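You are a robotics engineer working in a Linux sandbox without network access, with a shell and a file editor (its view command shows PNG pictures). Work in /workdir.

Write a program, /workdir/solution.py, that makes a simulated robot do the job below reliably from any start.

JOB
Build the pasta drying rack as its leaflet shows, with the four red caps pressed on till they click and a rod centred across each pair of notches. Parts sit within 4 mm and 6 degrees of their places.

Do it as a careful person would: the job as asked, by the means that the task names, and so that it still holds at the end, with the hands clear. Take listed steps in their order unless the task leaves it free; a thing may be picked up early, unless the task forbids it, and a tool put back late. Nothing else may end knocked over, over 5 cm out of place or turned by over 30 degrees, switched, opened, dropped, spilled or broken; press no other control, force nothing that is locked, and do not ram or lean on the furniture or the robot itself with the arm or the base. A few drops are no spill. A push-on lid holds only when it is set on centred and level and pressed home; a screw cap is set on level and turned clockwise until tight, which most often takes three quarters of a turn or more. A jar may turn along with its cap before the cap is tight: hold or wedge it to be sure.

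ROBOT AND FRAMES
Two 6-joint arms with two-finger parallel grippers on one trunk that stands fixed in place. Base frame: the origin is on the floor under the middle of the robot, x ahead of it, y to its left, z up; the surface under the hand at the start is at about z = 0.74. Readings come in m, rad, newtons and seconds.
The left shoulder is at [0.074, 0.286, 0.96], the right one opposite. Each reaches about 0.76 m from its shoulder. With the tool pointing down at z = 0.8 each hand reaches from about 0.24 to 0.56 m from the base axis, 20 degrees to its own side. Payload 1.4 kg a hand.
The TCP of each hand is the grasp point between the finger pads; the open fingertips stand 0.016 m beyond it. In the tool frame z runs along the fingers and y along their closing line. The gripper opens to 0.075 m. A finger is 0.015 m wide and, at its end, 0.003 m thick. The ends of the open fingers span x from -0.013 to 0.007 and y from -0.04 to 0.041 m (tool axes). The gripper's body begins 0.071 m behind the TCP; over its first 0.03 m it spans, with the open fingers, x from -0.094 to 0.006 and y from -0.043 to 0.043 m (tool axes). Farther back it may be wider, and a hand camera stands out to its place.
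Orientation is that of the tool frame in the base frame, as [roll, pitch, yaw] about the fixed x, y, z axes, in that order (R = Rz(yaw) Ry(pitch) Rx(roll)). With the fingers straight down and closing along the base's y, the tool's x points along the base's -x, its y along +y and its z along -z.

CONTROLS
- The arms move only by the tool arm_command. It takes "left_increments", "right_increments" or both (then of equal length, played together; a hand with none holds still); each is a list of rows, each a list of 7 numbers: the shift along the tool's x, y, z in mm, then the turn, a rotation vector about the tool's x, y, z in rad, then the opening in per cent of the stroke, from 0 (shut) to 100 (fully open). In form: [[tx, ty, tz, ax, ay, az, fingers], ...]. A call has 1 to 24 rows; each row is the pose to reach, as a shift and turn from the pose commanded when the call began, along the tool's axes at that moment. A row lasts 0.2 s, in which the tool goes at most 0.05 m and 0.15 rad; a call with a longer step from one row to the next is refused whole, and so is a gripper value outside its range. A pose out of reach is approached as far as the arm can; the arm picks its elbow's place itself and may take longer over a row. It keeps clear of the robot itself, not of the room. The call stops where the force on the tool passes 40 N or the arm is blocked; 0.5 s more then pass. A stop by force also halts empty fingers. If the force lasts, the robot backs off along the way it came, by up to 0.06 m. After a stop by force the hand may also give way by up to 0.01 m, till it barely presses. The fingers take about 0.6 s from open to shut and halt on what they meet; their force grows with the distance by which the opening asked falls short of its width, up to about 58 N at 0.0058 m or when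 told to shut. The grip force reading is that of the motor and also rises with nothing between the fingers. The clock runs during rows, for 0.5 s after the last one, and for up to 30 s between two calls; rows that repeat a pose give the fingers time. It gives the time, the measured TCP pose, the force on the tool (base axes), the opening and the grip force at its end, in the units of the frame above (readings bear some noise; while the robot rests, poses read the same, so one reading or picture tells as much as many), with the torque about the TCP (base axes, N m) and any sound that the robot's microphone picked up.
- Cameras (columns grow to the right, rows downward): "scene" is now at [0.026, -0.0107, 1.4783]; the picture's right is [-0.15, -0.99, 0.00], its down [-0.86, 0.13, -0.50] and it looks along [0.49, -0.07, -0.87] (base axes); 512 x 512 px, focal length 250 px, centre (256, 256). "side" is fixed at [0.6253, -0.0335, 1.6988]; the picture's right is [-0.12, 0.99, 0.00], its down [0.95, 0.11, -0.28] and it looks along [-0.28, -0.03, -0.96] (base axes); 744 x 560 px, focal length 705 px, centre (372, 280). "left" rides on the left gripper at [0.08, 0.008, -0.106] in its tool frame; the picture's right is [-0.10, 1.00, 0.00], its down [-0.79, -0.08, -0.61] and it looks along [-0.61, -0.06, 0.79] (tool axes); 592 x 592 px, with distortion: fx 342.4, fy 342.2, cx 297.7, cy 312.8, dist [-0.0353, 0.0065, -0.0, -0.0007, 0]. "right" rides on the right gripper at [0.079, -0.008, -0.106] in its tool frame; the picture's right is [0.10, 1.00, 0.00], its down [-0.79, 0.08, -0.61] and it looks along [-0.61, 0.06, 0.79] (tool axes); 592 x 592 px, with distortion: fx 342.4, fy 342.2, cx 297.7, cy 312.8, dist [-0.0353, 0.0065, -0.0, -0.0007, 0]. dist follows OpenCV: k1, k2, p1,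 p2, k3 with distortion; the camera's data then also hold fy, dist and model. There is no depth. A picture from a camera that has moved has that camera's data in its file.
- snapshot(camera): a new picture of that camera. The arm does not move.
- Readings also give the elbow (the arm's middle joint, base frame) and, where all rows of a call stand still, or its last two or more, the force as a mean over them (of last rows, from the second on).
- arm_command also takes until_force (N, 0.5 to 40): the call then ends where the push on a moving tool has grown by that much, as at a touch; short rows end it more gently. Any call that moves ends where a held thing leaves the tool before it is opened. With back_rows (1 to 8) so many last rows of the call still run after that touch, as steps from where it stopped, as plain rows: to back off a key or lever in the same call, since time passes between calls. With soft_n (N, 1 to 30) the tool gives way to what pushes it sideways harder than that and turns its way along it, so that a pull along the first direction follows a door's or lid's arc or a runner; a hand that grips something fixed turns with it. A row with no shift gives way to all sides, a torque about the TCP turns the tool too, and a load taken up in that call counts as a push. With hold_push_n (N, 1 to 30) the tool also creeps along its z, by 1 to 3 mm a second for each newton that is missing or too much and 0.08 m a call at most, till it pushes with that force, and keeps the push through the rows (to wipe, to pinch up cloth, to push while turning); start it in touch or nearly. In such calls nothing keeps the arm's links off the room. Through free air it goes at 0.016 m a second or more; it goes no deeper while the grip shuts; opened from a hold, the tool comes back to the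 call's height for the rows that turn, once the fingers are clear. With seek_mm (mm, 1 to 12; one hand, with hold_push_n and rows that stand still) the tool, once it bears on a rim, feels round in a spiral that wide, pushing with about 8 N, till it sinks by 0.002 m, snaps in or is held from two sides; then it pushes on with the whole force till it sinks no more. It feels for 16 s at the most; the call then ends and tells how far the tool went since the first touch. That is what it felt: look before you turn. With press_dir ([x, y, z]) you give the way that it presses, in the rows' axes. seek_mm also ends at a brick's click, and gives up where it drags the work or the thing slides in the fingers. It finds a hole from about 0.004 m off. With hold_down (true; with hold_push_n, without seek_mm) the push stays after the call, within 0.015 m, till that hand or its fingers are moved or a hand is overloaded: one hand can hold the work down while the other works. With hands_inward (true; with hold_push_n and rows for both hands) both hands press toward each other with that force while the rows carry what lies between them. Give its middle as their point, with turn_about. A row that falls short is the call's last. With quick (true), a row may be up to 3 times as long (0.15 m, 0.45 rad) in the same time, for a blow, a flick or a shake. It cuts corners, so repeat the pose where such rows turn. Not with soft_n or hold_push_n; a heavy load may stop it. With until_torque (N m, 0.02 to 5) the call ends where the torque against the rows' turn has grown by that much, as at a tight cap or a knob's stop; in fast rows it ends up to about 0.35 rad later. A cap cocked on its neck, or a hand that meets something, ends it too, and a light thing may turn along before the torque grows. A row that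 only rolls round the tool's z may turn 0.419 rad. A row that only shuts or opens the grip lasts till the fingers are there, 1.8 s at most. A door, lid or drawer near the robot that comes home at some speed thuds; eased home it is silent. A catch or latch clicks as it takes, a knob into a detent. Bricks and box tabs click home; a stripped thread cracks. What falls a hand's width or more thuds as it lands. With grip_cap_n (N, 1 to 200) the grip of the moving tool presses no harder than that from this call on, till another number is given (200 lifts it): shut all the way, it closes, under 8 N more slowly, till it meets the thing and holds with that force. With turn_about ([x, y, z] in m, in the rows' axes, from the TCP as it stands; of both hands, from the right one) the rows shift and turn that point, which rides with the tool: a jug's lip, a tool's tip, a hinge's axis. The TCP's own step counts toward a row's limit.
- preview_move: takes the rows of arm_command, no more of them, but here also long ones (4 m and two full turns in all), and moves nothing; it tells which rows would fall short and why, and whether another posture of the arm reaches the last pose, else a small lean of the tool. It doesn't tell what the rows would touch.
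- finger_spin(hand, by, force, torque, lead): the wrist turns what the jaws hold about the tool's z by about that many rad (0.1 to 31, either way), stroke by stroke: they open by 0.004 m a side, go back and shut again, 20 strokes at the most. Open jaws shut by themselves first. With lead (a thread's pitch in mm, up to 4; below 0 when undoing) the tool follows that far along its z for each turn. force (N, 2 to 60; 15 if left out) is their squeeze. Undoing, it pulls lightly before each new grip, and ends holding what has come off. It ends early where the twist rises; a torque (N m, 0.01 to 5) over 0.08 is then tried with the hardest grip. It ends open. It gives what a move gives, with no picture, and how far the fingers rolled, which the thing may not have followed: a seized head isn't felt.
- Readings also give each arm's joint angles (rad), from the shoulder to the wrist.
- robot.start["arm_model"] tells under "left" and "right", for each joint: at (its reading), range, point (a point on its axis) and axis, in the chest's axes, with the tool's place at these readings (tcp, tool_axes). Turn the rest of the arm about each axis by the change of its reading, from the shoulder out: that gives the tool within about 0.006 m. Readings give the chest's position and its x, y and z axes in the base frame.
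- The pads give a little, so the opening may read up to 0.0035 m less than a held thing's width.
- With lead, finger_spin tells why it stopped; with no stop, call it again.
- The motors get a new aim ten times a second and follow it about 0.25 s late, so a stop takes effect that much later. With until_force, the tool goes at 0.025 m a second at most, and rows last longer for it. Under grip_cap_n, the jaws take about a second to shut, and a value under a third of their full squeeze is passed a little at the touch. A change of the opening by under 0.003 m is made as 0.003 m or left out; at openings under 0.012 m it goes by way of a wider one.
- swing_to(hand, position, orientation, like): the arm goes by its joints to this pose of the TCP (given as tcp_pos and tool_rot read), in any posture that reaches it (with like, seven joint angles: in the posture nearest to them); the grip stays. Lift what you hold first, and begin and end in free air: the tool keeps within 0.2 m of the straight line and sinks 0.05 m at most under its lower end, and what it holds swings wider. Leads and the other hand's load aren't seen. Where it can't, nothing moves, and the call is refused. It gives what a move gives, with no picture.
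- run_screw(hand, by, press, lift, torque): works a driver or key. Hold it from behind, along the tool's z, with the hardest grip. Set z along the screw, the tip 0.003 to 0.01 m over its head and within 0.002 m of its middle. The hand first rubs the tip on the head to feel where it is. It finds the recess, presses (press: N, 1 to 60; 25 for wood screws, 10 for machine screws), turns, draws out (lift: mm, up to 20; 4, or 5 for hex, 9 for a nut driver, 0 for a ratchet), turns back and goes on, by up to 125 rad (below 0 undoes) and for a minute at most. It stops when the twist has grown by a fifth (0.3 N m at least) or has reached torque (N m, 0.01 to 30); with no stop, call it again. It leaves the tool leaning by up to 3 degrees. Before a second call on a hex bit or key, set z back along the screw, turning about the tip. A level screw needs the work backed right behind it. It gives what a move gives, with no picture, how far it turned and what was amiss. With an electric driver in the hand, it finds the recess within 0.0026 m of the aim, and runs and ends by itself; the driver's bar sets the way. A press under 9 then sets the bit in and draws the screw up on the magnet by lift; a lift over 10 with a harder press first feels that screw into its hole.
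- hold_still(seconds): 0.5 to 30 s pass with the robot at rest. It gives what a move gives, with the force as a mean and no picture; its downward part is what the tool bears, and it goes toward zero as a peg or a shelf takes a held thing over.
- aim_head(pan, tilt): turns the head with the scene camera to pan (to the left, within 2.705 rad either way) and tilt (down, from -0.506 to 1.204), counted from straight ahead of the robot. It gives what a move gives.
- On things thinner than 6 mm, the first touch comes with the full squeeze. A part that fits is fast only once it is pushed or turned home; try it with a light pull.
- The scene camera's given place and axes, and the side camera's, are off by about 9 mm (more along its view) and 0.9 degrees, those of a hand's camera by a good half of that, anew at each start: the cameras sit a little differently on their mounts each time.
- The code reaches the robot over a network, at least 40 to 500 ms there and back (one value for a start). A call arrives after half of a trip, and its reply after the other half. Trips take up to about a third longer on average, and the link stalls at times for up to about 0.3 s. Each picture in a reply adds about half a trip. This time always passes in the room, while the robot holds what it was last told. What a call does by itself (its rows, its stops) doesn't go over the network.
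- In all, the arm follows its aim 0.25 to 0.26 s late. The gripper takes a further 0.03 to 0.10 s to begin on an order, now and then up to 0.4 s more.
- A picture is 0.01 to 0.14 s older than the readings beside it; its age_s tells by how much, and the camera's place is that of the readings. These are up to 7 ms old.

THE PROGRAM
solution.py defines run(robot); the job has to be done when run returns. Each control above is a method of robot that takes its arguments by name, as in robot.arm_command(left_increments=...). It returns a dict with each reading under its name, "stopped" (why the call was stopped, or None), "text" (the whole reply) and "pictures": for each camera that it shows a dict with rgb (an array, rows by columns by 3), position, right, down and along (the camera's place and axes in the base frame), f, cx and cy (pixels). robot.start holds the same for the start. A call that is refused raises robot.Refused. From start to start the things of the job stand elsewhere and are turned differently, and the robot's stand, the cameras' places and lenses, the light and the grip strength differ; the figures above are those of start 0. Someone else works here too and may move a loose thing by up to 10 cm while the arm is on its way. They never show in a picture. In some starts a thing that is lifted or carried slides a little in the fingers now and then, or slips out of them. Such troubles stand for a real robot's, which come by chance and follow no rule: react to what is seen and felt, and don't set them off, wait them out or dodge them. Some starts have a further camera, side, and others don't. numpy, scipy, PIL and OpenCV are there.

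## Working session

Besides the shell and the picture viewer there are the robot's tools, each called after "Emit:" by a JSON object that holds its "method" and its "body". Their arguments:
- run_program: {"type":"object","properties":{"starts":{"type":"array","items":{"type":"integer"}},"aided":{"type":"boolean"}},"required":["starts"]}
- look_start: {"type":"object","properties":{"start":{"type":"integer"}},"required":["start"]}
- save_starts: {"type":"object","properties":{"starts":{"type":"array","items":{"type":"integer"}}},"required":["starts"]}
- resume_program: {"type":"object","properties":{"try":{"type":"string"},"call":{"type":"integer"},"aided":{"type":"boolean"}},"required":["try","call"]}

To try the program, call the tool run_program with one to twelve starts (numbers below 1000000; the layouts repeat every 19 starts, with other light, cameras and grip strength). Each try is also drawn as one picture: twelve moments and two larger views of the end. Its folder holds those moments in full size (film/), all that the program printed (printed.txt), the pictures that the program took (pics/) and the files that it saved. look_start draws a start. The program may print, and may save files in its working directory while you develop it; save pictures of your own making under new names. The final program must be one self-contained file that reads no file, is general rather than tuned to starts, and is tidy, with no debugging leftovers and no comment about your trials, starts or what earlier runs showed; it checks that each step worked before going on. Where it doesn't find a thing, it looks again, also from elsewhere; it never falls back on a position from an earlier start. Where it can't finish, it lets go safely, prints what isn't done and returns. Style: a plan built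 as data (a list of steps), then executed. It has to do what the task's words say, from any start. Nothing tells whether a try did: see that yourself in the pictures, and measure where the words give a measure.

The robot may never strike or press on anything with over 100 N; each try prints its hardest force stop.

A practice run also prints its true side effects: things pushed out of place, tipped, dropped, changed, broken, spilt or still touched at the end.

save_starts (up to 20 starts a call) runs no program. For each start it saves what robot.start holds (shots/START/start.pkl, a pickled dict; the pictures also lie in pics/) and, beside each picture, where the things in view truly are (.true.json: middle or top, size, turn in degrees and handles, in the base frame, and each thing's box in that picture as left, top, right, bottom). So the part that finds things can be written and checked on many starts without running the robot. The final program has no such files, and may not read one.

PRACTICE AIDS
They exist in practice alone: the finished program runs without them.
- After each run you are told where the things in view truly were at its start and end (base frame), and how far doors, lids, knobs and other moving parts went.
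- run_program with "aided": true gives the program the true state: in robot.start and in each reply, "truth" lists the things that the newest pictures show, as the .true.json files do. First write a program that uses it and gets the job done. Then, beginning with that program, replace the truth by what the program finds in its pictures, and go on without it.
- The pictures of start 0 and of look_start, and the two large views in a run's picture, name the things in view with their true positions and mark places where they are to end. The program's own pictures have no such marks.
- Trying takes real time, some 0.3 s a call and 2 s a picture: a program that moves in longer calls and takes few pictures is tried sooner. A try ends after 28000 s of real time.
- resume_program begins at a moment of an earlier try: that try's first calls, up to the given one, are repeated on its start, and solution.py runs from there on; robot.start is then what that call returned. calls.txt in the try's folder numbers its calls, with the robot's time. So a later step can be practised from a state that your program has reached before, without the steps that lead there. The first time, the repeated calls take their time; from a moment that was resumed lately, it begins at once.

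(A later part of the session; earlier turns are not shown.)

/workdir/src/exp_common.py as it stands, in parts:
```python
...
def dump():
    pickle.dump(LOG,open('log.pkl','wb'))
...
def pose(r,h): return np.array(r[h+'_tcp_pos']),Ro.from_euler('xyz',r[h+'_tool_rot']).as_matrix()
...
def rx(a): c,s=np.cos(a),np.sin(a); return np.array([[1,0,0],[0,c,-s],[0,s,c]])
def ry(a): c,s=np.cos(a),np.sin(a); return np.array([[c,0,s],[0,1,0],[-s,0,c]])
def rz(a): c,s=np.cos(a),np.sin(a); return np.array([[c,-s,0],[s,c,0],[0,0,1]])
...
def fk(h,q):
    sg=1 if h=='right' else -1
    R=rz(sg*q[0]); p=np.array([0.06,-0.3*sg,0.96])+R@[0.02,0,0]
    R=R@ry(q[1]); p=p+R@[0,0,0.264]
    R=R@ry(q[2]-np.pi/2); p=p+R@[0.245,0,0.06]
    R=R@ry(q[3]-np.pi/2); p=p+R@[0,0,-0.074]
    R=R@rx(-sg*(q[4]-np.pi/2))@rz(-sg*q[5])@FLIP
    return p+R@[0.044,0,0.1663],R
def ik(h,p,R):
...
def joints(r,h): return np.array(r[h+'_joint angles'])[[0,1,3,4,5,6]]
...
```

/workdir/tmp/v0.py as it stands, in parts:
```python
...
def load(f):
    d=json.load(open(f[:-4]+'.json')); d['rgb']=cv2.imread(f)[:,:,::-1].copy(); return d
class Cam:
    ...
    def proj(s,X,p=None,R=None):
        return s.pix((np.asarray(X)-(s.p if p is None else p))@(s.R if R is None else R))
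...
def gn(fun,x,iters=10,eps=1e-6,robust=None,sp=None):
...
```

```bash
cd /workdir; cat > tmp/cal3.py <<'E'
exec(open('/workdir/tmp/v0.py').read())
def objpts(x,y,yaw,z,loc): return np.array(loc)@rz(yaw).T+[x,y,z]
res=pickle.load(open('tmp/cal2.pkl','rb'))
def chain(h,q):
    sg=1 if h=='right' else -1; P=[];A=[]
    p=np.array([0.06,-0.3*sg,0.96]); P.append(p);A.append(np.array([0,0,sg*1.]))
    R=rz(sg*q[0]); p=p+R@[0.02,0,0]; P.append(p);A.append(R[:,1])
    R=R@ry(q[1]); p=p+R@[0,0,0.264]; P.append(p);A.append(R[:,1])
    R=R@ry(q[2]-np.pi/2); p=p+R@[0.245,0,0.06]; P.append(p);A.append(R[:,1])
    R=R@ry(q[3]-np.pi/2); p=p+R@[0,0,-0.074]; P.append(p);A.append(-sg*R[:,0])
    R=R@rx(-sg*(q[4]-np.pi/2)); P.append(p);A.append(-sg*R[:,2])
    return np.array(P),np.array(A)
def grav(h,q):
    P,A=chain(h,q); p,R=fk(h,q)
    ms=[(1,(P[1]+P[2])/2,1.47),(2,(P[2]+P[3])/2,0.98),(3,P[4],0.47),(4,P[4]+R[:,2]*0.02,0.4),(5,p+R@[-0.03,0,-0.08],0.7)]
    return np.array([sum(A[j]@np.cross(c-P[j],[0,0,-9.81*m]) for k,c,m in ms if k>=j) for j in range(6)])
def prep():
  for run,(obs,v,st) in res.items():
    obs[:]=[o for o in obs if abs(o['rr']).max()<0.25]
    for h in ['left','right']:
        Ms=[]
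        for o in obs:
            if o['h']==h:
                p,R=pose(o['read'],h); Ms.append(np.r_[R.T@(o['cam'].p-p),Ro.from_matrix(R.T@o['cam'].R).as_rotvec()])
        M=np.median(Ms,0); mp,mR=M[:3],Ro.from_rotvec(M[3:]).as_matrix()
        for o in obs:
            if o['h']==h:
                R=o['cam'].R@mR.T; o['q']=ik(h,o['cam'].p-R@mp,R); o['M']=(mp,mR); o['g']=grav(h,o['q'])
                o['dq']=np.sign(o['q']-joints(o['prev'],h)) if h+'_tcp_pos' in o['prev'] else np.zeros(6)
prep()
def fit(run,use,show=True):
    obs,v,st=res[run]
    T=st['truth']; T=T['things'] if isinstance(T,dict) else T
    O=[t for t in T if t['name'] in('rack base','notched rail')]
    x0=np.array([[*t['centre'][:2],np.radians(t['yaw'])] for t in O])
    def pts(x,hx=0.106,hy=0.05):
        return np.vstack([objpts(*x[0],0.768,[[a*hx,b*hy,0] for a in(-1,1) for b in(-1,1)])]+[objpts(*x[k],0.762,[[-hx,0,0],[hx,0,0]]) for k in(1,2)])
    names=['off','mp','mr','sag','back','bp','br','gsign']; n=[6,3,3,6,6,3,3,6]; sig=[0.1,0.02,0.05,0.1,0.05,0.02,0.05,0.05]
    S=np.concatenate([np.full(k,s if a in use else 1e-6) for a,k,s in zip(names,n,sig)]); N=len(S); ix=np.cumsum(n)[:-1]
    def fun(v):
        x=v[:9].reshape(3,3); P=pts(x); r=[]
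        for o in obs:
            h=o['h']; off,mp,mr,sag,back,bp,br,gs=np.split(v[9+N*(h=='right'):][:N],ix)
            p,R=fk(h,o['q']+off+sag*o['g']+back*o['dq']+gs*np.tanh(o['g']/0.05))
            B=Ro.from_rotvec(br).as_matrix(); o0=np.array([0.06,0.3 if h=='left' else -0.3,0.92]); p=o0+bp+B@(p-o0); R=B@R
            r.append(((o['cam'].proj(P[o['m']],p+R@(o['M'][0]+mp),R@Ro.from_rotvec(mr).as_matrix()@o['M'][1])-o['uv'])/0.3).ravel())
        return np.concatenate([*r,((x-x0)/[0.0003,0.0003,0.005]).ravel(),v[9:]/np.r_[S,S]])
    x,r,H=gn(fun,np.r_[x0.ravel(),np.zeros(2*N)],iters=4); sd=np.sqrt(np.diag(np.linalg.inv(H)))
    print(run,use,'rms px',round(0.3*np.sqrt(np.mean(r[:-9-2*N]**2)),3))
    if show:
      for k in range(2):
        print('   ',*[f"{a} {np.round(b*1000,1)}" for a,b in zip(names,np.split(x[9+N*k:][:N],ix)) if a in use])
    return x
if __name__=='__main__':
  for use in [['off','mp','mr'],['off','mp','mr','sag'],['off','mp','mr','sag','back'],['off','mp','mr','sag','gsign'],['off','mp','mr','sag','bp','br']]:
    for run in res: fit(run,use)
E
time python3 tmp/cal3.py
```

```text
004_start0 ['off', 'mp', 'mr'] rms px 1.83
    off [ 16.2  35.9 -13.6  -9.3  22.3  21.5] mp [-4.2 -2.2 -0.4] mr [11.6  0.7 -4. ]
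    off [-7.7  4.8 19.7 -5.9 -3.4 -5.4] mp [ 7.  -2.7 -3.6] mr [-3.1 -5.6  0.4]
004_start3 ['off', 'mp', 'mr'] rms px 1.829
    off [  8.3  28.8 -20.  -36.7 -37.1  50.4] mp [ 2.8 -2.5 13.1] mr [ -5.4 -19.3 -10.6]
    off [-11.3  34.  -11.2  14.7  24.9 -22.7] mp [ 2.3  1.2 -3.1] mr [ -2.8 -12.6  -6.8]
004_start8 ['off', 'mp', 'mr'] rms px 1.906
    off [-7.5 17.5  3.4 14.5 11.5 13.6] mp [-10.   -3.3  12.6] mr [-10.1  -8.6  -1.4]
    off [ 22.4  16.6 -12.9 -12.1  19.7 -27.7] mp [6.3 0.2 2.8] mr [-7.1 -3.3 -7.4]
004_start19 ['off', 'mp', 'mr'] rms px 1.697
    off [ 16.7  43.1 -26.5   0.4  23.5  23.6] mp [ 0.7 -3.2  6.5] mr [  2.4 -17.5  -3.4]
    off [-11.4  16.8  11.4  -3.6  -5.8  -6.4] mp [-3.4  1.5  2.9] mr [ 0.8 -7.9 -2.6]
004_start0 ['off', 'mp', 'mr', 'sag'] rms px 1.603
    off [ 11.8 -18.2  20.3 -31.7  19.5  25.1] mp [-5.  -8.4  1.8] mr [-1.9  5.6 -0.1] sag [  0.    2.    2.4  -1.6  17.3 107.1]
    off [ -3.6 -60.2  55.2 -20.5  -4.1 -10.4] mp [3.4 0.  0.9] mr [ 6.   4.6 -2.8] sag [  0.    3.6  -0.9  17.8  14.5 158. ]
004_start3 ['off', 'mp', 'mr', 'sag'] rms px 1.608
    off [  5.4 -55.5  72.6 -68.4 -38.   49.6] mp [-2.2 -6.9 19.5] mr [-12.4  -9.1  -7.2] sag [ 0.   3.7 -5.9 19.3 36.  40.6]
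    off [-11.5 -11.6  60.5   2.9  24.3 -22.9] mp [0.6 4.3 1.6] mr [  2.3 -12.6  -9. ] sag [  0.    1.7  -7.5  10.6  39.6 318.2]
004_start8 ['off', 'mp', 'mr', 'sag'] rms px 1.432
    off [ 2.  -0.6  9.6 -0.7  8.8 16.9] mp [-11.5  -1.7  13.5] mr [-12.   -0.2  -3.5] sag [   0.     1.5   -0.3   16.7  -17.  -154.7]
    off [ 22.5 -77.   30.5 -15.6  19.9 -26.1] mp [ 4.1  1.6 14.2] mr [-3.6 -0.5 -7.9] sag [ 0.   4.3 -0.3 18.2 68.6 88.3]
004_start19 ['off', 'mp', 'mr', 'sag'] rms px 1.287
    off [  9.3 -10.   44.5 -30.6  17.1  25.1] mp [-1.8 -9.   8.8] mr [-10.1 -11.6   0.6] sag [  0.    2.1  -4.4  12.1  12.2 272.3]
    off [ -7.5 -63.3  82.3 -23.2  -5.3 -13.2] mp [-7.9  4.3 10.6] mr [11.1  1.5 -6.3] sag [  0.    4.4  -6.7  36.9  29.6 125.2]
004_start0 ['off', 'mp', 'mr', 'sag', 'back'] rms px 1.334
    off [ 11.4 -27.7  18.1 -26.6  20.3  23.5] mp [-3.6 -9.6  6.7] mr [-4.6  1.4  1.3] sag [ 0.   2.2  2.5 -0.9 27.2 27.8] back [-3.2  0.5  0.5 -0.7 -1.8 -0.1]
    off [ -5.7 -38.   37.2 -14.3  -1.4  -8.9] mp [ 4.2 -0.4  0.1] mr [ 3.1  0.  -2.1] sag [  0.    2.9  -0.6  18.5  19.2 222. ] back [-4.  -3.1 -1.9 -0.  -2.4 -2.2]
004_start3 ['off', 'mp', 'mr', 'sag', 'back'] rms px 1.41
    off [  6.7 -47.6 121.8 -91.1 -35.   53.4] mp [-2.6 -7.7 13.8] mr [-15.7  -9.8  -7.6] sag [   0.     3.3  -11.8   21.6   14.7 -139.8] back [-2.5 -0.5 -1.  -0.3 -2.1 -1. ]
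    off [ -6.6  -8.6  90.2  -5.3  25.5 -25.3] mp [-1.2  2.1  1.1] mr [ -3.1 -12.5  -7.9] sag [  0.    1.5 -12.2  15.1  26.3 284.1] back [-2.9 -3.1 -2.3 -0.6 -1.6 -1.3]
004_start8 ['off', 'mp', 'mr', 'sag', 'back'] rms px 1.143
    off [ 0.7 20.1 -5.8  9.4 13.2 13.7] mp [-9.5 -3.1 15. ] mr [ -6.2 -15.2  -1.5] sag [   0.     0.2    1.    10.7   15.4 -393.8] back [-4.7  0.1 -0.5  0.3 -2.4 -2.3]
    off [ 16.9 -65.7  46.7 -19.   18.8 -27. ] mp [ 5.   2.3 12.7] mr [-1.9 -4.9 -8.8] sag [  0.    3.7  -3.5  18.6  67.2 100. ] back [-2.3 -2.  -1.5 -0.4 -1.4 -0.3]
004_start19 ['off', 'mp', 'mr', 'sag', 'back'] rms px 1.095
    off [  1.  -11.7  12.1 -16.8  15.5  19.2] mp [  0.6 -11.1  12.1] mr [ -8.9 -15.6   3.7] sag [  0.    2.4  -0.6   4.9  31.6 268.7] back [-2.9 -0.5  0.5 -0.4 -0.5 -0.6]
    off [ -8.7 -52.3  55.1 -21.4  -3.8 -12.3] mp [-7.4  3.6  9.6] mr [ 8.9  0.8 -5.5] sag [  0.    4.   -2.8  34.   30.4 157.4] back [-2.3 -0.3 -0.4  0.2 -0.7 -2.3]
004_start0 ['off', 'mp', 'mr', 'sag', 'gsign'] rms px 1.583
    off [ 13.7 -11.6  11.6 -24.2  20.3  25.8] mp [-5.  -7.8  2.2] mr [-0.8  5.2 -0.8] sag [ 0.   1.9  2.6 -1.2 32.2 15. ] gsign [ 0.  -2.9  2.9 -5.  -2.6  4.1]
    off [ -3.  -53.1  54.8 -20.8  -3.2  -9.2] mp [3.2 0.5 2.1] mr [ 7.9  3.7 -2.8] sag [ 0.   3.8 -3.  22.  13.7 -6. ] gsign [  0.  -13.3  13.7   0.3   2.2   2.8]
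004_start3 ['off', 'mp', 'mr', 'sag', 'gsign'] rms px 1.526
    off [  6.2 -52.6  79.  -62.5 -37.7  49.6] mp [-3.4 -7.5 19. ] mr [-14.5  -8.4  -6.8] sag [ 0.   4.1 -8.3 22.9 21.6 -8.6] gsign [  0.  -13.2  19.7 -15.2   3.6  -0.6]
    off [ -10.7   -9.5   43.6 -242.9   24.9  -21.6] mp [0.8 4.4 3.1] mr [  3.1 -16.   -8.8] sag [  0.    1.6  -6.8   9.6  21.8 -11.7] gsign [  0.   -2.4  10.9 250.5   5.2  14. ]
004_start8 ['off', 'mp', 'mr', 'sag', 'gsign'] rms px 1.415
    off [ 2.3  0.7  3.2  1.5  9.2 16.9] mp [-11.5  -1.3  13.8] mr [-11.3  -0.9  -3.8] sag [  0.    1.4   0.3  16.6 -20.3  15.3] gsign [  0.    0.2   0.8   0.4   1.  -11. ]
    off [ 24.3 -68.6  29.4 -18.5  21.7 -24.5] mp [ 3.   2.3 15.1] mr [-1.7  0.1 -8.1] sag [ 0.   4.6 -0.3 19.7 56.8 17.3] gsign [  0.  -17.2   7.4   1.2   3.2   0.1]
004_start19 ['off', 'mp', 'mr', 'sag', 'gsign'] rms px 1.275
    off [  9.4 -10.9  29.8 -22.1  16.8  24.2] mp [-1.6 -9.3 10.3] mr [-11.2 -11.7   1. ] sag [ 0.   2.3 -3.7 13.2  9.3  1.7] gsign [ 0.  -2.7  7.5 -4.4  1.6 14. ]
    off [ -9.5 -49.5  67.6 -25.7  -6.7 -13.3] mp [-7.5  5.  10.1] mr [12.2  0.8 -6.8] sag [ 0.   4.3 -6.8 33.7 26.7  1.1] gsign [  0.  -12.4  16.9   1.8   0.    6.7]
004_start0 ['off', 'mp', 'mr', 'sag', 'bp', 'br'] rms px 1.098
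    off [ 14.1 -89.   39.3 -15.6  22.4  25.8] mp [-5.6  0.9  3.7] mr [13.9 13.5 -7.5] sag [  0.    4.3   3.6  -0.5  25.8 -79.9] bp [ 11.  -13.   -7.7] br [ 24.6 -17.6  -3.5]
    off [ -6.2 -84.1  55.7  -7.4  -2.2  -2. ] mp [ 5.1 -4.8  8.5] mr [-5.3  4.2  3. ] sag [  0.    5.2   2.6  19.4  65.9 158.1] bp [ 9.9 14.4  2.6] br [-16.3 -30.4  -1.5]
004_start3 ['off', 'mp', 'mr', 'sag', 'bp', 'br'] rms px 1.13
    off [-16.3 -65.8  16.7 -49.2 -35.3  45.1] mp [-9.6  1.6 14.2] mr [  4.9  13.4 -13. ] sag [  0.    4.4   2.8   5.2  20.6 140.6] bp [ -8.  -12.6 -12.4] br [ 15.4 -30.5   4. ]
    off [  4.6 -33.5  69.6   3.   28.5 -16.8] mp [ 5.1 -1.8 11.4] mr [ -4.  -10.1  -3. ] sag [  0.    3.3  -5.3  20.9  76.9 205.1] bp [11.2 12.3  5.6] br [ -9.1 -30.3   1.2]
004_start8 ['off', 'mp', 'mr', 'sag', 'bp', 'br'] rms px 1.064
    off [  0.3  -6.1  53.2 -13.    7.9   9.4] mp [-11.6  -1.8  27.7] mr [-14.1   7.2  -1.5] sag [ 0.   4.3 -1.2 31.4 82.4 -8.2] bp [ 7.6 -7.   1. ] br [-40.5 -61.7   0.1]
    off [  7.  -81.1  51.2 -22.6  21.9 -25.4] mp [ 3.3 -0.3 17.1] mr [-6.4  8.3 -6.3] sag [   0.     5.4   -0.9   23.2   85.8 -122.2] bp [5.9 9.4 1.4] br [  2.1 -23.4   1.7]
004_start19 ['off', 'mp', 'mr', 'sag', 'bp', 'br'] rms px 0.825
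    off [ 14.9 -63.7 138.5 -57.8  17.7  28.8] mp [-0.8 -2.  17.3] mr [ 2.  -7.  -5.8] sag [  0.    4.1 -10.   25.8  48.4  77.1] bp [ 9.9 -9.3  6.4] br [  8.9 -25.1  -3.7]
    off [  -5.7 -110.8   73.8   -5.9   -4.3   -3.5] mp [-8.3 -1.9  2.4] mr [-2.8 11.6  1. ] sag [  0.    6.3   0.4  11.   18.9 -45.8] bp [ 12.8  13.2 -11.8] br [-20.  -21.4  -1.4]
real	0m18.596s
user	0m26.710s
sys	0m0.091s
```

```bash
cd /workdir; python3 - <<'E'
s=open('tmp/cal3.py').read()
s=s.replace("names=['off','mp','mr','sag','back','bp','br','gsign']; n=[6,3,3,6,6,3,3,6]; sig=[0.1,0.02,0.05,0.1,0.05,0.02,0.05,0.05]","names=['off','mp','mr','sag','back','bp','br','gain','quad']; n=[6,3,3,6,6,3,3,6,6]; sig=[0.1,0.006,0.01,0.02,0.05,0.02,0.05,0.05,0.05]")
s=s.replace("bp,br,gs=np","bp,br,gs,qd=np").replace("gs*np.tanh(o['g']/0.05)","gs*(o['q']-QM)+qd*(o['q']-QM)**2")
s=s.replace("prep()\ndef fit","prep();QM=np.array([0.7,0.3,1.4,1.15,1.75,0.5])\ndef fit")
s=s[:s.index("if __name__")]+'''
if __name__=='__main__':
  for use in [['off','mp','mr','back','gain'],['off','mp','mr','back','gain','quad'],['off','mp','mr','back','gain','quad','sag','bp','br']]:
    for run in res: fit(run,use)
'''
open('tmp/cal4.py','w').write(s)
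E
time python3 tmp/cal4.py | sed 's/  */ /g'
```

```text
004_start0 ['off', 'mp', 'mr', 'back', 'gain'] rms px 0.703
 off [ 14.5 -2. 34. -41. 20.5 22.3] mp [-1.8 -4.5 7.9] mr [ 5.2 -5.4 1.3] back [-2.7 -0. 0.1 -0.3 -1.6 -1.3] gain [-22.1 -25.7 -33.4 -24.6 -19.1 -4.8]
 off [ -8.2 30.2 6.1 -6.2 -2.2 -10. ] mp [ 6.6 -2.2 -4.1] mr [ -1.7 -10.8 0.5] back [-2.2 -0.7 0.5 0.7 -0.9 -1.6] gain [-28.8 -50.3 -43.9 -34.6 -9.5 0.7]
004_start3 ['off', 'mp', 'mr', 'back', 'gain'] rms px 0.843
 off [ 2.4 -4.2 81.2 -122.9 -32.7 59.5] mp [-3.5 -4. 1.8] mr [-9.8 -7.2 0.7] back [-2.1 -0.6 -0.5 -0. -1.3 -1.2] gain [ -8.3 -13. -26.6 0.2 12.1 0.5]
 off [ -0.4 19.5 16.7 -9.1 26.5 -27.5] mp [0.2 1.1 1.1] mr [ -2.4 -15.2 -0.7] back [-2.6 -1.3 -0.6 -0.4 -1.3 -1.4] gain [-32.1 -38.2 -37.5 -18.9 -23.4 -11.3]
004_start8 ['off', 'mp', 'mr', 'back', 'gain'] rms px 0.661
 off [ 0.3 26.5 4.9 -2.2 8.5 11.1] mp [-9.1 -1.6 15.3] mr [ -7.7 -17.9 0.3] back [-2.9 -0.3 0.2 0. -1.7 -1.2] gain [-32. -36.2 -29.6 -17.6 -22.7 -7.4]
 off [ 7.6 -8.2 41.2 -49.9 16.1 -39. ] mp [3.6 2.8 2.5] mr [-4.4 -3. -1.5] back [-2.1 -0.1 -0.2 -0.3 -1. 0.2] gain [-25.3 -24.5 -34.2 -20.2 -22.2 -6. ]
004_start19 ['off', 'mp', 'mr', 'back', 'gain'] rms px 0.576
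 off [ 16.7 6. 36.1 -49.5 24.2 23.1] mp [-1.2 -2.7 9.3] mr [ 3.7 -13.3 0.7] back [-2.5 0. 0.2 -0.6 -0.7 -2.3] gain [-22. -31.8 -35.4 -18.1 -13.1 0.8]
 off [-6.6 25.4 -8.2 11.4 -4.2 -9.7] mp [-0.9 -1.7 8.6] mr [ -1.4 -16.2 0.5] back [-1.2 -0.8 -0.2 -0.2 0.2 -1.8] gain [-28.7 -55.7 -47.2 -44.1 -19.5 -0.5]
004_start0 ['off', 'mp', 'mr', 'back', 'gain', 'quad'] rms px 0.618
 off [ 14.7 3.7 33.4 -43.5 22.6 19.8] mp [-1.8 -3.9 5.9] mr [ 7.7 -7.1 1.1] back [-2.7 -0.2 -0.1 -0.5 -1.5 -1.1] gain [-25.9 -26.2 -34.2 -19.5 -16.2 -4.1] quad [16.8 0.3 3.3 8.2 -5.5 -1.9]
 off [-14.2 20.2 11.7 -7.8 -8.7 -11.7] mp [ 7.4 0.3 -2.1] mr [ 5.3 -12.6 -0.4] back [-2.5 -0.6 0.2 0.6 -0.9 -1.9] gain [-34.4 -47.2 -42.1 -34.8 -15.4 -2.7] quad [55.9 9.7 -7.1 8.9 35.7 6.9]
004_start3 ['off', 'mp', 'mr', 'back', 'gain', 'quad'] rms px 0.774
 off [ -2.3 -13.4 83.4 -116.7 -38.3 55.9] mp [-3.8 -5.6 4.8] mr [-12.4 -8.2 1.3] back [-1.9 -1. -0.8 0.2 -1.1 -1.4] gain [-17.3 -6.5 -27.3 -4.4 -0.1 1.9] quad [ 42.1 17.1 -14.2 27. 36.7 10. ]
 off [ -0.6 23.2 11.8 -6.4 27.1 -27.2] mp [0.4 1.2 1.2] mr [ -3.4 -16.4 -0.7] back [-2.3 -1.2 -0.8 0.2 -1.2 -1.5] gain [-34.1 -39.4 -38.4 -23.9 -26.3 -10.3] quad [11.8 -6.3 5.8 35.8 8.8 0.2]
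004_start8 ['off', 'mp', 'mr', 'back', 'gain', 'quad'] rms px 0.624
 off [ 0.3 23.6 9.8 -7.3 9. 10.1] mp [-9.2 -1.5 14.8] mr [ -8.3 -16.8 0.2] back [-3.2 -0.4 0.3 0.2 -1.7 -2.3] gain [-26.4 -37.9 -31.9 -16.6 -21. -7. ] quad [-19.8 22.1 -5.2 6.5 -17.5 -1.3]
 off [ 8. -5.9 39.6 -50.1 16.6 -38.8] mp [3.9 2.5 2.4] mr [-5.1 -3. -1.3] back [-2. -0.6 -0.7 -0.5 -0.8 0.3] gain [-24.2 -26.9 -34.3 -19.8 -19.3 -4.8] quad [ 3.5 -8. 0.9 5.1 4.3 3.7]
004_start19 ['off', 'mp', 'mr', 'back', 'gain', 'quad'] rms px 0.485
 off [ 15.1 3.6 51.8 -61.7 24.7 19.4] mp [-2.6 -3.4 6.2] mr [ 5.4 -15.4 0.9] back [-2.5 0.3 0.4 -0.5 -0.3 -2.3] gain [-29.1 -29.4 -39.3 -13.2 -12.9 4.2] quad [33.3 22.1 -5.9 7.7 12.9 -9.4]
 off [-14.8 12.5 13.1 -5.2 -9.9 -13. ] mp [-1.6 1.9 7.4] mr [ 7. -13.2 -0.7] back [-1.2 -0.3 -0.1 -0.2 0.5 -1.8] gain [-33.1 -46. -43.3 -36.3 -17.4 -3.2] quad [57.1 8.5 -5.5 5.9 31.4 5.9]
004_start0 ['off', 'mp', 'mr', 'back', 'gain', 'quad', 'sag', 'bp', 'br'] rms px 0.323
 off [ 13.1 26.2 17.6 -24. 22.6 25.2] mp [-5. -2.2 2.6] mr [5.8 8.2 0.4] sag [ 0. -2.2 2.5 -10.5 27. -19.5] back [-2.2 -1.4 -0.7 0.3 -1.4 -0.9] bp [ 5. -3.5 -13.6] br [-15.2 -31.1 -3.3] gain [ -2.7 -3.6 -36.8 -38.5 8.1 -3.2] quad [-15.1 -2.3 -0.3 10.4 -1.1 2.1]
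 off [-4.4 65.5 -0.6 -1.4 -7.6 -2.5] mp [ 4.8 -2.4 -2.2] mr [-1.4 -5.9 0.7] sag [ 0. -8.1 8.2 2. 3. 18.3] back [-2.3 -1.7 -0.5 0.5 -1. -0.8] bp [ 8.5 6.8 -7. ] br [ 2.2 -30.8 -1.1] gain [ -6.5 45.7 -35.7 -30.1 -20.4 1.3] quad [ 2.8 -3. 0.4 10.1 9.6 0.7]
004_start3 ['off', 'mp', 'mr', 'back', 'gain', 'quad', 'sag', 'bp', 'br'] rms px 0.437
 off [-14.2 23.6 -10.4 -51.9 -34.9 52.9] mp [-9.8 -1.4 11.6] mr [-5.2 9.9 -0.3] sag [ 0. -3.6 5.1 -10.3 51. 10. ] back [-1.5 -0.5 -0.4 -0.1 -0.5 -1. ] bp [-11.3 -4.8 -15.5] br [ -0.2 -28. 3.6] gain [-14.9 16.8 -31.1 -33.1 15.2 -2.6] quad [27.7 9.2 -9.5 17.4 34.7 3. ]
 off [ 6.9 12.5 5.9 11.8 33.9 -22. ] mp [-0. -2.3 -1.8] mr [-4.6 -6.2 0.6] sag [ 0. 0.9 3.2 -7.8 89.3 -2.3] back [-2.3 -0.5 -0.2 0.1 -1.4 -1. ] bp [ 8.3 7.6 -11.6] br [ 9.3 -32.9 1.7] gain [ -5.7 -27.3 -35.9 -27.6 34.3 0.2] quad [-0.4 -4. 8.3 16.3 15.3 -1.4]
004_start8 ['off', 'mp', 'mr', 'back', 'gain', 'quad', 'sag', 'bp', 'br'] rms px 0.42
 off [ 5.1 -13.1 24.2 21.7 3.2 14. ] mp [-11.2 0.4 15.2] mr [ -9.9 -10.1 -0.5] sag [ 0. 3.9 -2. -5.6 -21.1 -0.5] back [-2.9 -1.1 -0.3 -0.4 -1.7 -1.2] bp [ 9.4 -4.5 -12.6] br [-17.4 -29.6 -1.2] gain [ -4.3 -53.8 -33.4 -33.5 -28.8 -1. ] quad [-17.6 17.3 2. -1.5 -7.4 -3.9]
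 off [ 2.4 -36.7 63.9 -55.3 16. -35.2] mp [0.4 1.7 1.9] mr [-7. 6.1 -1. ] sag [ 0. 4.7 -0.5 -0.1 -19.4 -4. ] back [-1.7 -0.1 -0.1 -0.1 -0.7 -0.2] bp [ 1.6 6.4 -4.2] br [ 7.2 -32. 0.6] gain [-17.3 -49.2 -31.8 -16.8 -36.5 -1.7] quad [-7.5 6. -1.6 8.9 -5.1 -0.1]
004_start19 ['off', 'mp', 'mr', 'back', 'gain', 'quad', 'sag', 'bp', 'br'] rms px 0.215
 off [10.4 16.5 -5.6 27.6 18.6 24.3] mp [-4.6 -1.8 5.2] mr [ 4.7 -5.7 0.3] sag [ 0. -3.8 0.2 -21.1 -45.2 4.2] back [-2.3 -0.7 -0.2 -0.2 -0.6 -1. ] bp [ 6.5 -7.6 -24.4] br [ -0.4 -16.3 -2.6] gain [ -1.3 12.6 -35.9 -53.4 -30. 2.1] quad [-3.8 4.7 -1.6 -0.1 5.7 -4.6]
 off [ -3.7 66.3 -32.9 10.3 -7.9 -3.4] mp [-4.5 -1.4 3.4] mr [-1. -3.2 0.5] sag [ 0. -9. 12.3 -4.8 -0.3 5.1] back [-2. -0.8 -0.2 0.2 -0.6 -1.3] bp [ 9.2 6.2 -10.9] br [ -0.3 -26.9 -0.9] gain [ -9.1 60.7 -32. -30.8 -16.5 1.3] quad [ 4.2 2.4 -2.3 16.2 5.7 0.3]
real	0m13.489s
user	0m18.072s
sys	0m0.073s
```

```bash
cd /workdir; cat > tmp/cal5.py <<'E'
exec(open('/workdir/tmp/cal3.py').read().split("if __name__")[0])
for run,(obs,v,st) in res.items():
    T=st['truth']; T=T['things'] if isinstance(T,dict) else T
    O=[t for t in T if t['name'] in('rack base','notched rail')]
    x0=np.array([[*t['centre'][:2],np.radians(t['yaw'])] for t in O])
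    def pts(x,hx=0.106,hy=0.05):
        return np.vstack([objpts(*x[0],0.768,[[a*hx,b*hy,0] for a in(-1,1) for b in(-1,1)])]+[objpts(*x[k],0.762,[[-hx,0,0],[hx,0,0]]) for k in(1,2)])
    def fun(v):
        x=v[:9].reshape(3,3); P=pts(x); r=[((x-x0)/[0.0003,0.0003,0.005]).ravel()]
        for k,o in enumerate(obs):
            e=v[9+6*k:15+6*k]; c=o['cam']
            r.append(((c.proj(P[o['m']],c.p+e[:3],Ro.from_rotvec(e[3:]).as_matrix()@c.R)-o['uv'])/0.05).ravel())
        return np.concatenate(r)
    x,r,H=gn(fun,np.r_[x0.ravel(),np.zeros(6*len(obs))],iters=8)
    print(run,np.sqrt(np.mean(r**2))*0.05,r[:9])
    for k,o in enumerate(obs):
        e=x[9+6*k:15+6*k]; o['cp']=o['cam'].p+e[:3]; o['cR']=Ro.from_rotvec(e[3:]).as_matrix()@o['cam'].R; o['e']=e
        o['H']=H[9+6*k:15+6*k,9+6*k:15+6*k]
    for h in['left','right']:
        S=[o for o in obs if o['h']==h]
        Q=np.array([o['q'] for o in S]); P=np.array([fk(h,q)[0] for q in Q]); 
        E=np.array([np.r_[o['cp']-o['cR']@o['M'][1].T@o['M'][0]-p,o['e'][3:]] for o,p in zip(S,P)])*1000
        if run in('004_start19',):
            for o,p,e in zip(S,P,E): print(h,np.round(p,3),np.round(o['q'],2),o['dq'].astype(int),np.round(e,1))
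pickle.dump(res,open('tmp/cal5.pkl','wb'))
E
python3 tmp/cal5.py | sed 's/  */ /g'
```

```text
004_start0 0.07193477288045773 [-12.1209 -0.2512 0.7479 -0.0184 2.2931 0.9003 12.1398 -2.0418 0.442 ]
004_start3 0.07501930128690759 [-13.6648 -2.4768 0.9112 1.8907 -1.4467 1.3137 11.7744 3.9234 -0.0042]
004_start8 0.06651785827282576 [-12.4101 2.4399 0.679 1.5372 1.2892 0.3344 10.8731 -3.7291 1.25 ]
004_start19 0.0757578189297916 [-12.1335 -0.2672 0.7317 -0.0117 2.3104 0.889 12.1455 -2.0432 0.4947]
left [0.25 0.088 1.051] [ 0.99 -0.17 1.73 1.18 1.99 0.7 ] [ 1 -1 -1 -1 1 1] [ 11.6 -11.1 -15.9 -12.5 -34.7 14.2]
left [0.282 0.084 1.02 ] [ 0.85 -0.3 2.02 0.76 1.82 0.42] [-1 -1 1 -1 -1 -1] [ 8.8 -13.4 -12.7 -11.1 -27.8 14.2]
left [0.295 0.053 1.031] [0.96 0.02 1.65 1.05 2.04 0.64] [ 1 1 -1 1 1 1] [ 10.5 -9.9 -14.6 -12.3 -33.1 13.3]
left [ 0.342 -0.016 0.997] [0.9 0.36 1.36 1.03 1.87 0.63] [-1 1 -1 -1 -1 -1] [ 6.1 -9.1 -15. -6.2 -32.8 12. ]
left [0.362 0.083 1.011] [0.59 0.18 1.51 1.07 1.63 0.5 ] [-1 -1 1 1 -1 -1] [ 6.6 -11.7 -16.7 2.6 -32.2 15.9]
left [0.352 0.041 1.004] [0.69 0.47 1.14 1.35 1.58 0.33] [ 1 1 -1 1 -1 -1] [ 5.2 -9.6 -19.2 5.1 -34.7 17.7]
left [0.265 0.045 1.052] [0.9 0.19 1.31 1.4 1.68 0.33] [ 1 1 -1 1 1 1] [ 7. -11.1 -20.4 -4.4 -33.7 15.2]
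left [ 0.284 -0.096 1.009] [1.08 0.55 1.01 1.22 1.8 0.7 ] [ 1 -1 1 -1 1 1] [ 6.8 -7.8 -18.6 -5.2 -31.3 15.8]
left [0.327 0.094 1.02 ] [ 0.73 -0.08 1.8 0.89 1.8 0.33] [-1 -1 1 -1 1 -1] [ 7.4 -12.7 -14.5 -6.2 -31.2 14.5]
left [0.285 0.092 1.013] [ 0.89 -0.24 1.98 0.82 1.93 0.36] [ 1 -1 1 -1 1 1] [ 9.5 -12.2 -13.2 -11.2 -30.6 15.6]
left [0.339 0.007 1.034] [0.78 0.4 1.13 1.27 1.54 0.13] [-1 1 -1 1 -1 -1] [ 2.3 -12.1 -18.6 1.8 -30.4 14.7]
left [0.273 0.004 1.034] [1.01 0.3 1.26 1.38 1.92 0.91] [-1 1 -1 1 -1 1] [ 8.7 -8.9 -18.2 -8.1 -39.7 8. ]
left [0.28 0.043 1.073] [0.89 0.01 1.47 1.17 1.66 0.16] [-1 -1 1 -1 -1 -1] [ 5.2 -13.5 -18.3 -5.4 -28.5 14.9]
right [ 0.256 -0.102 1.045] [ 0.83 -0.07 1.63 1.27 1.66 0.12] [ 1 -1 1 -1 1 1] [ 8.2 3.7 -14.6 -18.5 -2.5 -0.5]
right [ 0.257 -0.018 1.023] [1.18 0.18 1.51 1.33 2.27 1.37] [ 1 1 -1 1 1 1] [ 9.8 -4.4 -12.7 -23.5 -2.4 -4. ]
right [ 0.333 -0.154 1.034] [0.53 0.17 1.41 1.38 1.66 0.1 ] [-1 -1 -1 1 -1 -1] [ 5.3 4.7 -13.7 -11.4 0.8 0.9]
right [ 0.293 -0.015 1.014] [0.9 0.24 1.41 1.18 1.71 0.42] [ 1 1 -1 -1 1 1] [ 8.5 -1.2 -14.1 -21.4 -0.5 -0.7]
right [0.341 0.005 0.997] [0.83 0.52 1.08 1.31 1.7 0.45] [-1 1 -1 1 -1 1] [ 6.3 -1.4 -13.7 -21.5 0.2 2.2]
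right [ 0.378 -0.139 1.004] [ 0.39 0.27 1.42 1.23 1.29 -0.48] [-1 -1 1 -1 -1 -1] [ 2.7 6.7 -12.4 -10.9 0. 1.1]
right [ 0.254 -0.184 1.016] [ 0.56 -0.26 1.89 1.23 1.68 0.34] [ 1 -1 1 1 1 1] [ 8.7 4.2 -12.6 -10.7 0.8 -2.3]
right [ 0.288 -0.023 1.016] [0.89 0.28 1.34 1.42 1.85 1.41] [ 1 1 -1 1 1 1] [ 8. -5.4 -14. -16.3 1.3 -3.2]
right [ 0.307 -0.141 1.032] [ 0.62 -0.01 1.62 1.23 1.72 0.23] [-1 -1 1 -1 -1 -1] [ 6.4 4.1 -13.2 -14.6 1.4 2.3]
right [ 0.313 -0.001 1.024] [0.95 0.29 1.33 1.18 1.91 0.59] [ 1 1 -1 -1 1 1] [ 8.8 -2.3 -13.8 -23.7 1.9 -1.7]
right [ 0.29 -0.07 0.997] [0.77 0.18 1.54 1.27 1.72 0.75] [-1 -1 1 1 -1 1] [ 7.7 -0.6 -13.4 -16.5 0. 2.7]
right [ 0.368 -0.099 1.023] [ 0.55 0.38 1.18 1.38 1.48 -0.16] [-1 1 -1 1 -1 -1] [ 3.8 4.5 -13.7 -13.9 0.4 1.8]
right [ 0.255 -0.141 1. ] [ 0.77 -0.18 1.9 1.16 1.86 0.62] [ 1 -1 1 -1 1 1] [ 9.7 1.7 -11.9 -15.2 2.1 -2. ]
right [ 0.259 -0.04 0.99 ] [1.15 0.2 1.61 1.35 2.29 1.52] [ 1 1 -1 1 1 1] [ 10.3 -5. -10.7 -17.2 -2.7 -5.2]
right [ 0.36 -0.047 0.925] [0.66 0.44 1.5 1.01 1.6 0.47] [-1 1 -1 1 -1 -1] [ 5.6 -1.7 -10.6 -16.3 0.6 0.6]
right [0.317 0.01 0.914] [0.93 0.4 1.59 0.92 1.9 0.97] [ 1 -1 1 -1 1 1] [ 8.5 -6.3 -10.9 -21.7 1.6 -0.7]
right [0.364 0.003 0.93 ] [0.82 0.55 1.31 1.06 1.84 0.67] [ 1 -1 1 -1 -1 -1] [ 7.4 -5.4 -11. -20.2 4.4 -3.7]
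```

```bash
cd /workdir; sed -i 's/hx=0.106,hy=0.05)/hx=0.110,hy=0.052)/' tmp/cal3.py tmp/cal4.py tmp/cal5.py; python3 tmp/cal5.py | grep ^004 | sed 's/  */ /g'; cat > tmp/t.py <<'E'
exec(open('/workdir/tmp/cal4.py').read().split("if __name__")[0])
for use in [['off','mp','mr'],['off','mp','mr','back'],['off','mp','mr','back','sag'],['off','mp','mr','back','sag','gain'],['off','mp','mr','back','sag','bp','br']]:
    for run in res: fit(run,use,show=len(use)==5 or len(use)==7)
E
python3 tmp/t.py | sed 's/  */ /g'
```

```text
004_start0 0.03298160028193335 [ 0.3074 -0.425 0.792 -0.5798 -0.33 0.9763 0.2725 0.755 0.4392]
004_start3 0.03426434769683706 [ 0.3966 -0.8919 0.9866 -1.2783 0.0291 1.3654 0.8818 0.8628 0.0673]
004_start8 0.02892640700546056 [-0.8253 -0.3948 0.6088 0.1575 -0.2451 0.2996 0.6678 0.6399 1.2243]
004_start19 0.0365052579677925 [ 0.3087 -0.4364 0.7635 -0.5965 -0.2892 0.9599 0.2879 0.7256 0.4692]
004_start0 ['off', 'mp', 'mr'] rms px 0.909
004_start3 ['off', 'mp', 'mr'] rms px 1.113
004_start8 ['off', 'mp', 'mr'] rms px 0.906
004_start19 ['off', 'mp', 'mr'] rms px 0.823
004_start0 ['off', 'mp', 'mr', 'back'] rms px 0.613
004_start3 ['off', 'mp', 'mr', 'back'] rms px 0.882
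004_start8 ['off', 'mp', 'mr', 'back'] rms px 0.609
004_start19 ['off', 'mp', 'mr', 'back'] rms px 0.536
004_start0 ['off', 'mp', 'mr', 'back', 'sag'] rms px 0.549
 off [ 14.2 -9.7 18. -19.6 26.3 19.9] mp [-0.6 -1.4 1.8] mr [8.9 1.2 0.3] sag [ 0. 1.1 -2.2 8.2 13.8 -26.9] back [-2.3 -0.1 -0.2 -0.2 -1.1 -0.7]
 off [-11.3 1.6 13.4 -4. -1.4 -8.9] mp [ 7.5 -0. -10.1] mr [ 5.1 -1.6 -0.2] sag [ 0. 0.7 -1.3 11.9 -2.6 16.8] back [-2.7 -2.6 -1. 0.7 -1.6 -0.7]
004_start3 ['off', 'mp', 'mr', 'back', 'sag'] rms px 0.828
 off [ 8.1 -6. 135. -101.7 -30.5 61.8] mp [-0. -0.1 -2.8] mr [-7.9 -4.9 -0.6] sag [ 0. 0.5 -15.7 6.8 -37.2 -13.6] back [-1.9 0. -0.3 -0.3 -2. -0.6]
 off [ -2.7 18.5 7.7 15.1 30.4 -26.4] mp [ 1.9 -0.6 -4.2] mr [-2.6 -7.8 -0.1] sag [ 0. -0.1 -3.7 4.4 11.9 -1.4] back [-2.6 -2. -1.2 -0.5 -1.5 -1. ]
004_start8 ['off', 'mp', 'mr', 'back', 'sag'] rms px 0.494
 off [-7.1 12. -4.5 15.8 10.7 8.9] mp [-6.8 -0.2 9.4] mr [ -7.3 -12.7 -0.2] sag [ 0. -0.2 0.9 -0.6 8.5 -19.5] back [-3.2 -0.7 -0. -0. -2. -1.2]
 off [ 15.5 -17.7 14.8 -26.9 22.1 -36.4] mp [ 6.5 2.3 -2.9] mr [-4.5 3. -1.3] sag [ 0. 1.1 -0.5 -0.3 17.1 37.2] back [-2. -0.4 -0.2 -0.3 -0.9 -0.1]
004_start19 ['off', 'mp', 'mr', 'back', 'sag'] rms px 0.454
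 off [ 14.5 12.7 30.8 -17.3 26.8 21.4] mp [2.9 0.2 5.3] mr [ 7.1 -12.6 -0.2] sag [ 0. 0.2 -7. 10. 4.9 -19.1] back [-2.2 0.1 0.1 -0.5 -0.6 -0.5]
 off [-10. -1.5 -15.5 2.4 -1.8 -10.1] mp [-1.9 0.5 -0.5] mr [ 5. -2.3 -0.2] sag [ 0. 0.9 3.2 9. 2.8 32.3] back [-2. -0.5 -0.2 -0. -0.7 -0.9]
004_start0 ['off', 'mp', 'mr', 'back', 'sag', 'gain'] rms px 0.491
004_start3 ['off', 'mp', 'mr', 'back', 'sag', 'gain'] rms px 0.701
004_start8 ['off', 'mp', 'mr', 'back', 'sag', 'gain'] rms px 0.467
004_start19 ['off', 'mp', 'mr', 'back', 'sag', 'gain'] rms px 0.366
004_start0 ['off', 'mp', 'mr', 'back', 'sag', 'bp', 'br'] rms px 0.331
 off [ 10.5 11. -6.5 -25.1 23.3 22.7] mp [-1. -2.8 1.1] mr [6.4 5. 0.7] sag [ 0. 0.5 1.3 3.6 4.8 20.5] back [-2.3 -0.5 -0.3 0.2 -1.4 -1.2] bp [-1.9 4.3 -0.2] br [ -1.3 -13. -2.7]
 off [-4.1 7.7 -6.7 0.5 -3.1 -2.6] mp [ 6.9 -1.9 -8.9] mr [0.9 2.4 0.5] sag [0. 0.7 2.8 5.1 5.6 1.2] back [-2.2 -1.7 -0.7 0.3 -1.1 -0.3] bp [ 2.3 1.8 -1.3] br [ -4.9 -20.7 -1. ]
004_start3 ['off', 'mp', 'mr', 'back', 'sag', 'bp', 'br'] rms px 0.51
 off [-12.2 12.2 26.4 -79. -33.5 56.1] mp [-6.2 0.9 6.5] mr [-1. 9.7 -1. ] sag [ 0. 0.1 -3.1 4.2 -15. 32.1] back [-1.6 -0.3 -0.5 -0.6 -1.1 -1.3] bp [-18.1 1.8 -0.1] br [ 8.2 -20.5 3. ]
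 off [ 6.8 26.1 -8.7 17.4 31.6 -22.1] mp [ 1.7 -2.4 -2. ] mr [-4.5 -3.2 0.6] sag [ 0. 0.1 -0.7 4.3 22.8 -15.1] back [-2.5 -1.3 -0.9 -0.6 -1.5 -0.5] bp [ 0.6 2.7 -0.8] br [ -0.9 -21.6 1.7]
004_start8 ['off', 'mp', 'mr', 'back', 'sag', 'bp', 'br'] rms px 0.422
 off [ 2. 32.8 -24.7 14. 7.4 11. ] mp [-8.8 0.3 11.6] mr [-9.4 -4.5 -0.4] sag [ 0. 0. 2.7 3.2 13.2 -2.4] back [-2.9 -1.1 -0.3 -0.3 -1.9 -1.1] bp [ 1.2 4.5 -0.7] br [ -8.4 -22.2 -0.5]
 off [ 5.7 -1.3 5.3 -30.8 22.5 -35.4] mp [ 4.5 2.3 -2.5] mr [-4.6 8.9 -1.2] sag [ 0. 1. 1.1 -1.2 20.7 -1.1] back [-1.8 -0.2 -0.1 -0.3 -0.7 -0.1] bp [-3.8 2.7 -1.1] br [ 4.2 -17.2 1.4]
004_start19 ['off', 'mp', 'mr', 'back', 'sag', 'bp', 'br'] rms px 0.217
 off [ 9.3 -2.2 -1. -22.2 24.2 23.2] mp [-1.5 -1.8 3.6] mr [5.4 0.3 0.4] sag [ 0. 0.6 0.7 -0.6 -3.5 -8.5] back [-2.3 -0.5 -0.1 -0.2 -0.5 -1. ] bp [-2.3 2.7 -2.6] br [ 9.5 -8.9 -2.3]
 off [ -3.9 4.7 -21.9 4. -4.9 -4.3] mp [-1.9 -0.8 -0.5] mr [1.2 2.4 0.3] sag [0. 0.9 4.9 3.6 5.7 4.7] back [-2. -1. -0.3 0.2 -0.7 -0.6] bp [ 2.6 0.9 -1.5] br [ -4.4 -20. -1. ]
```

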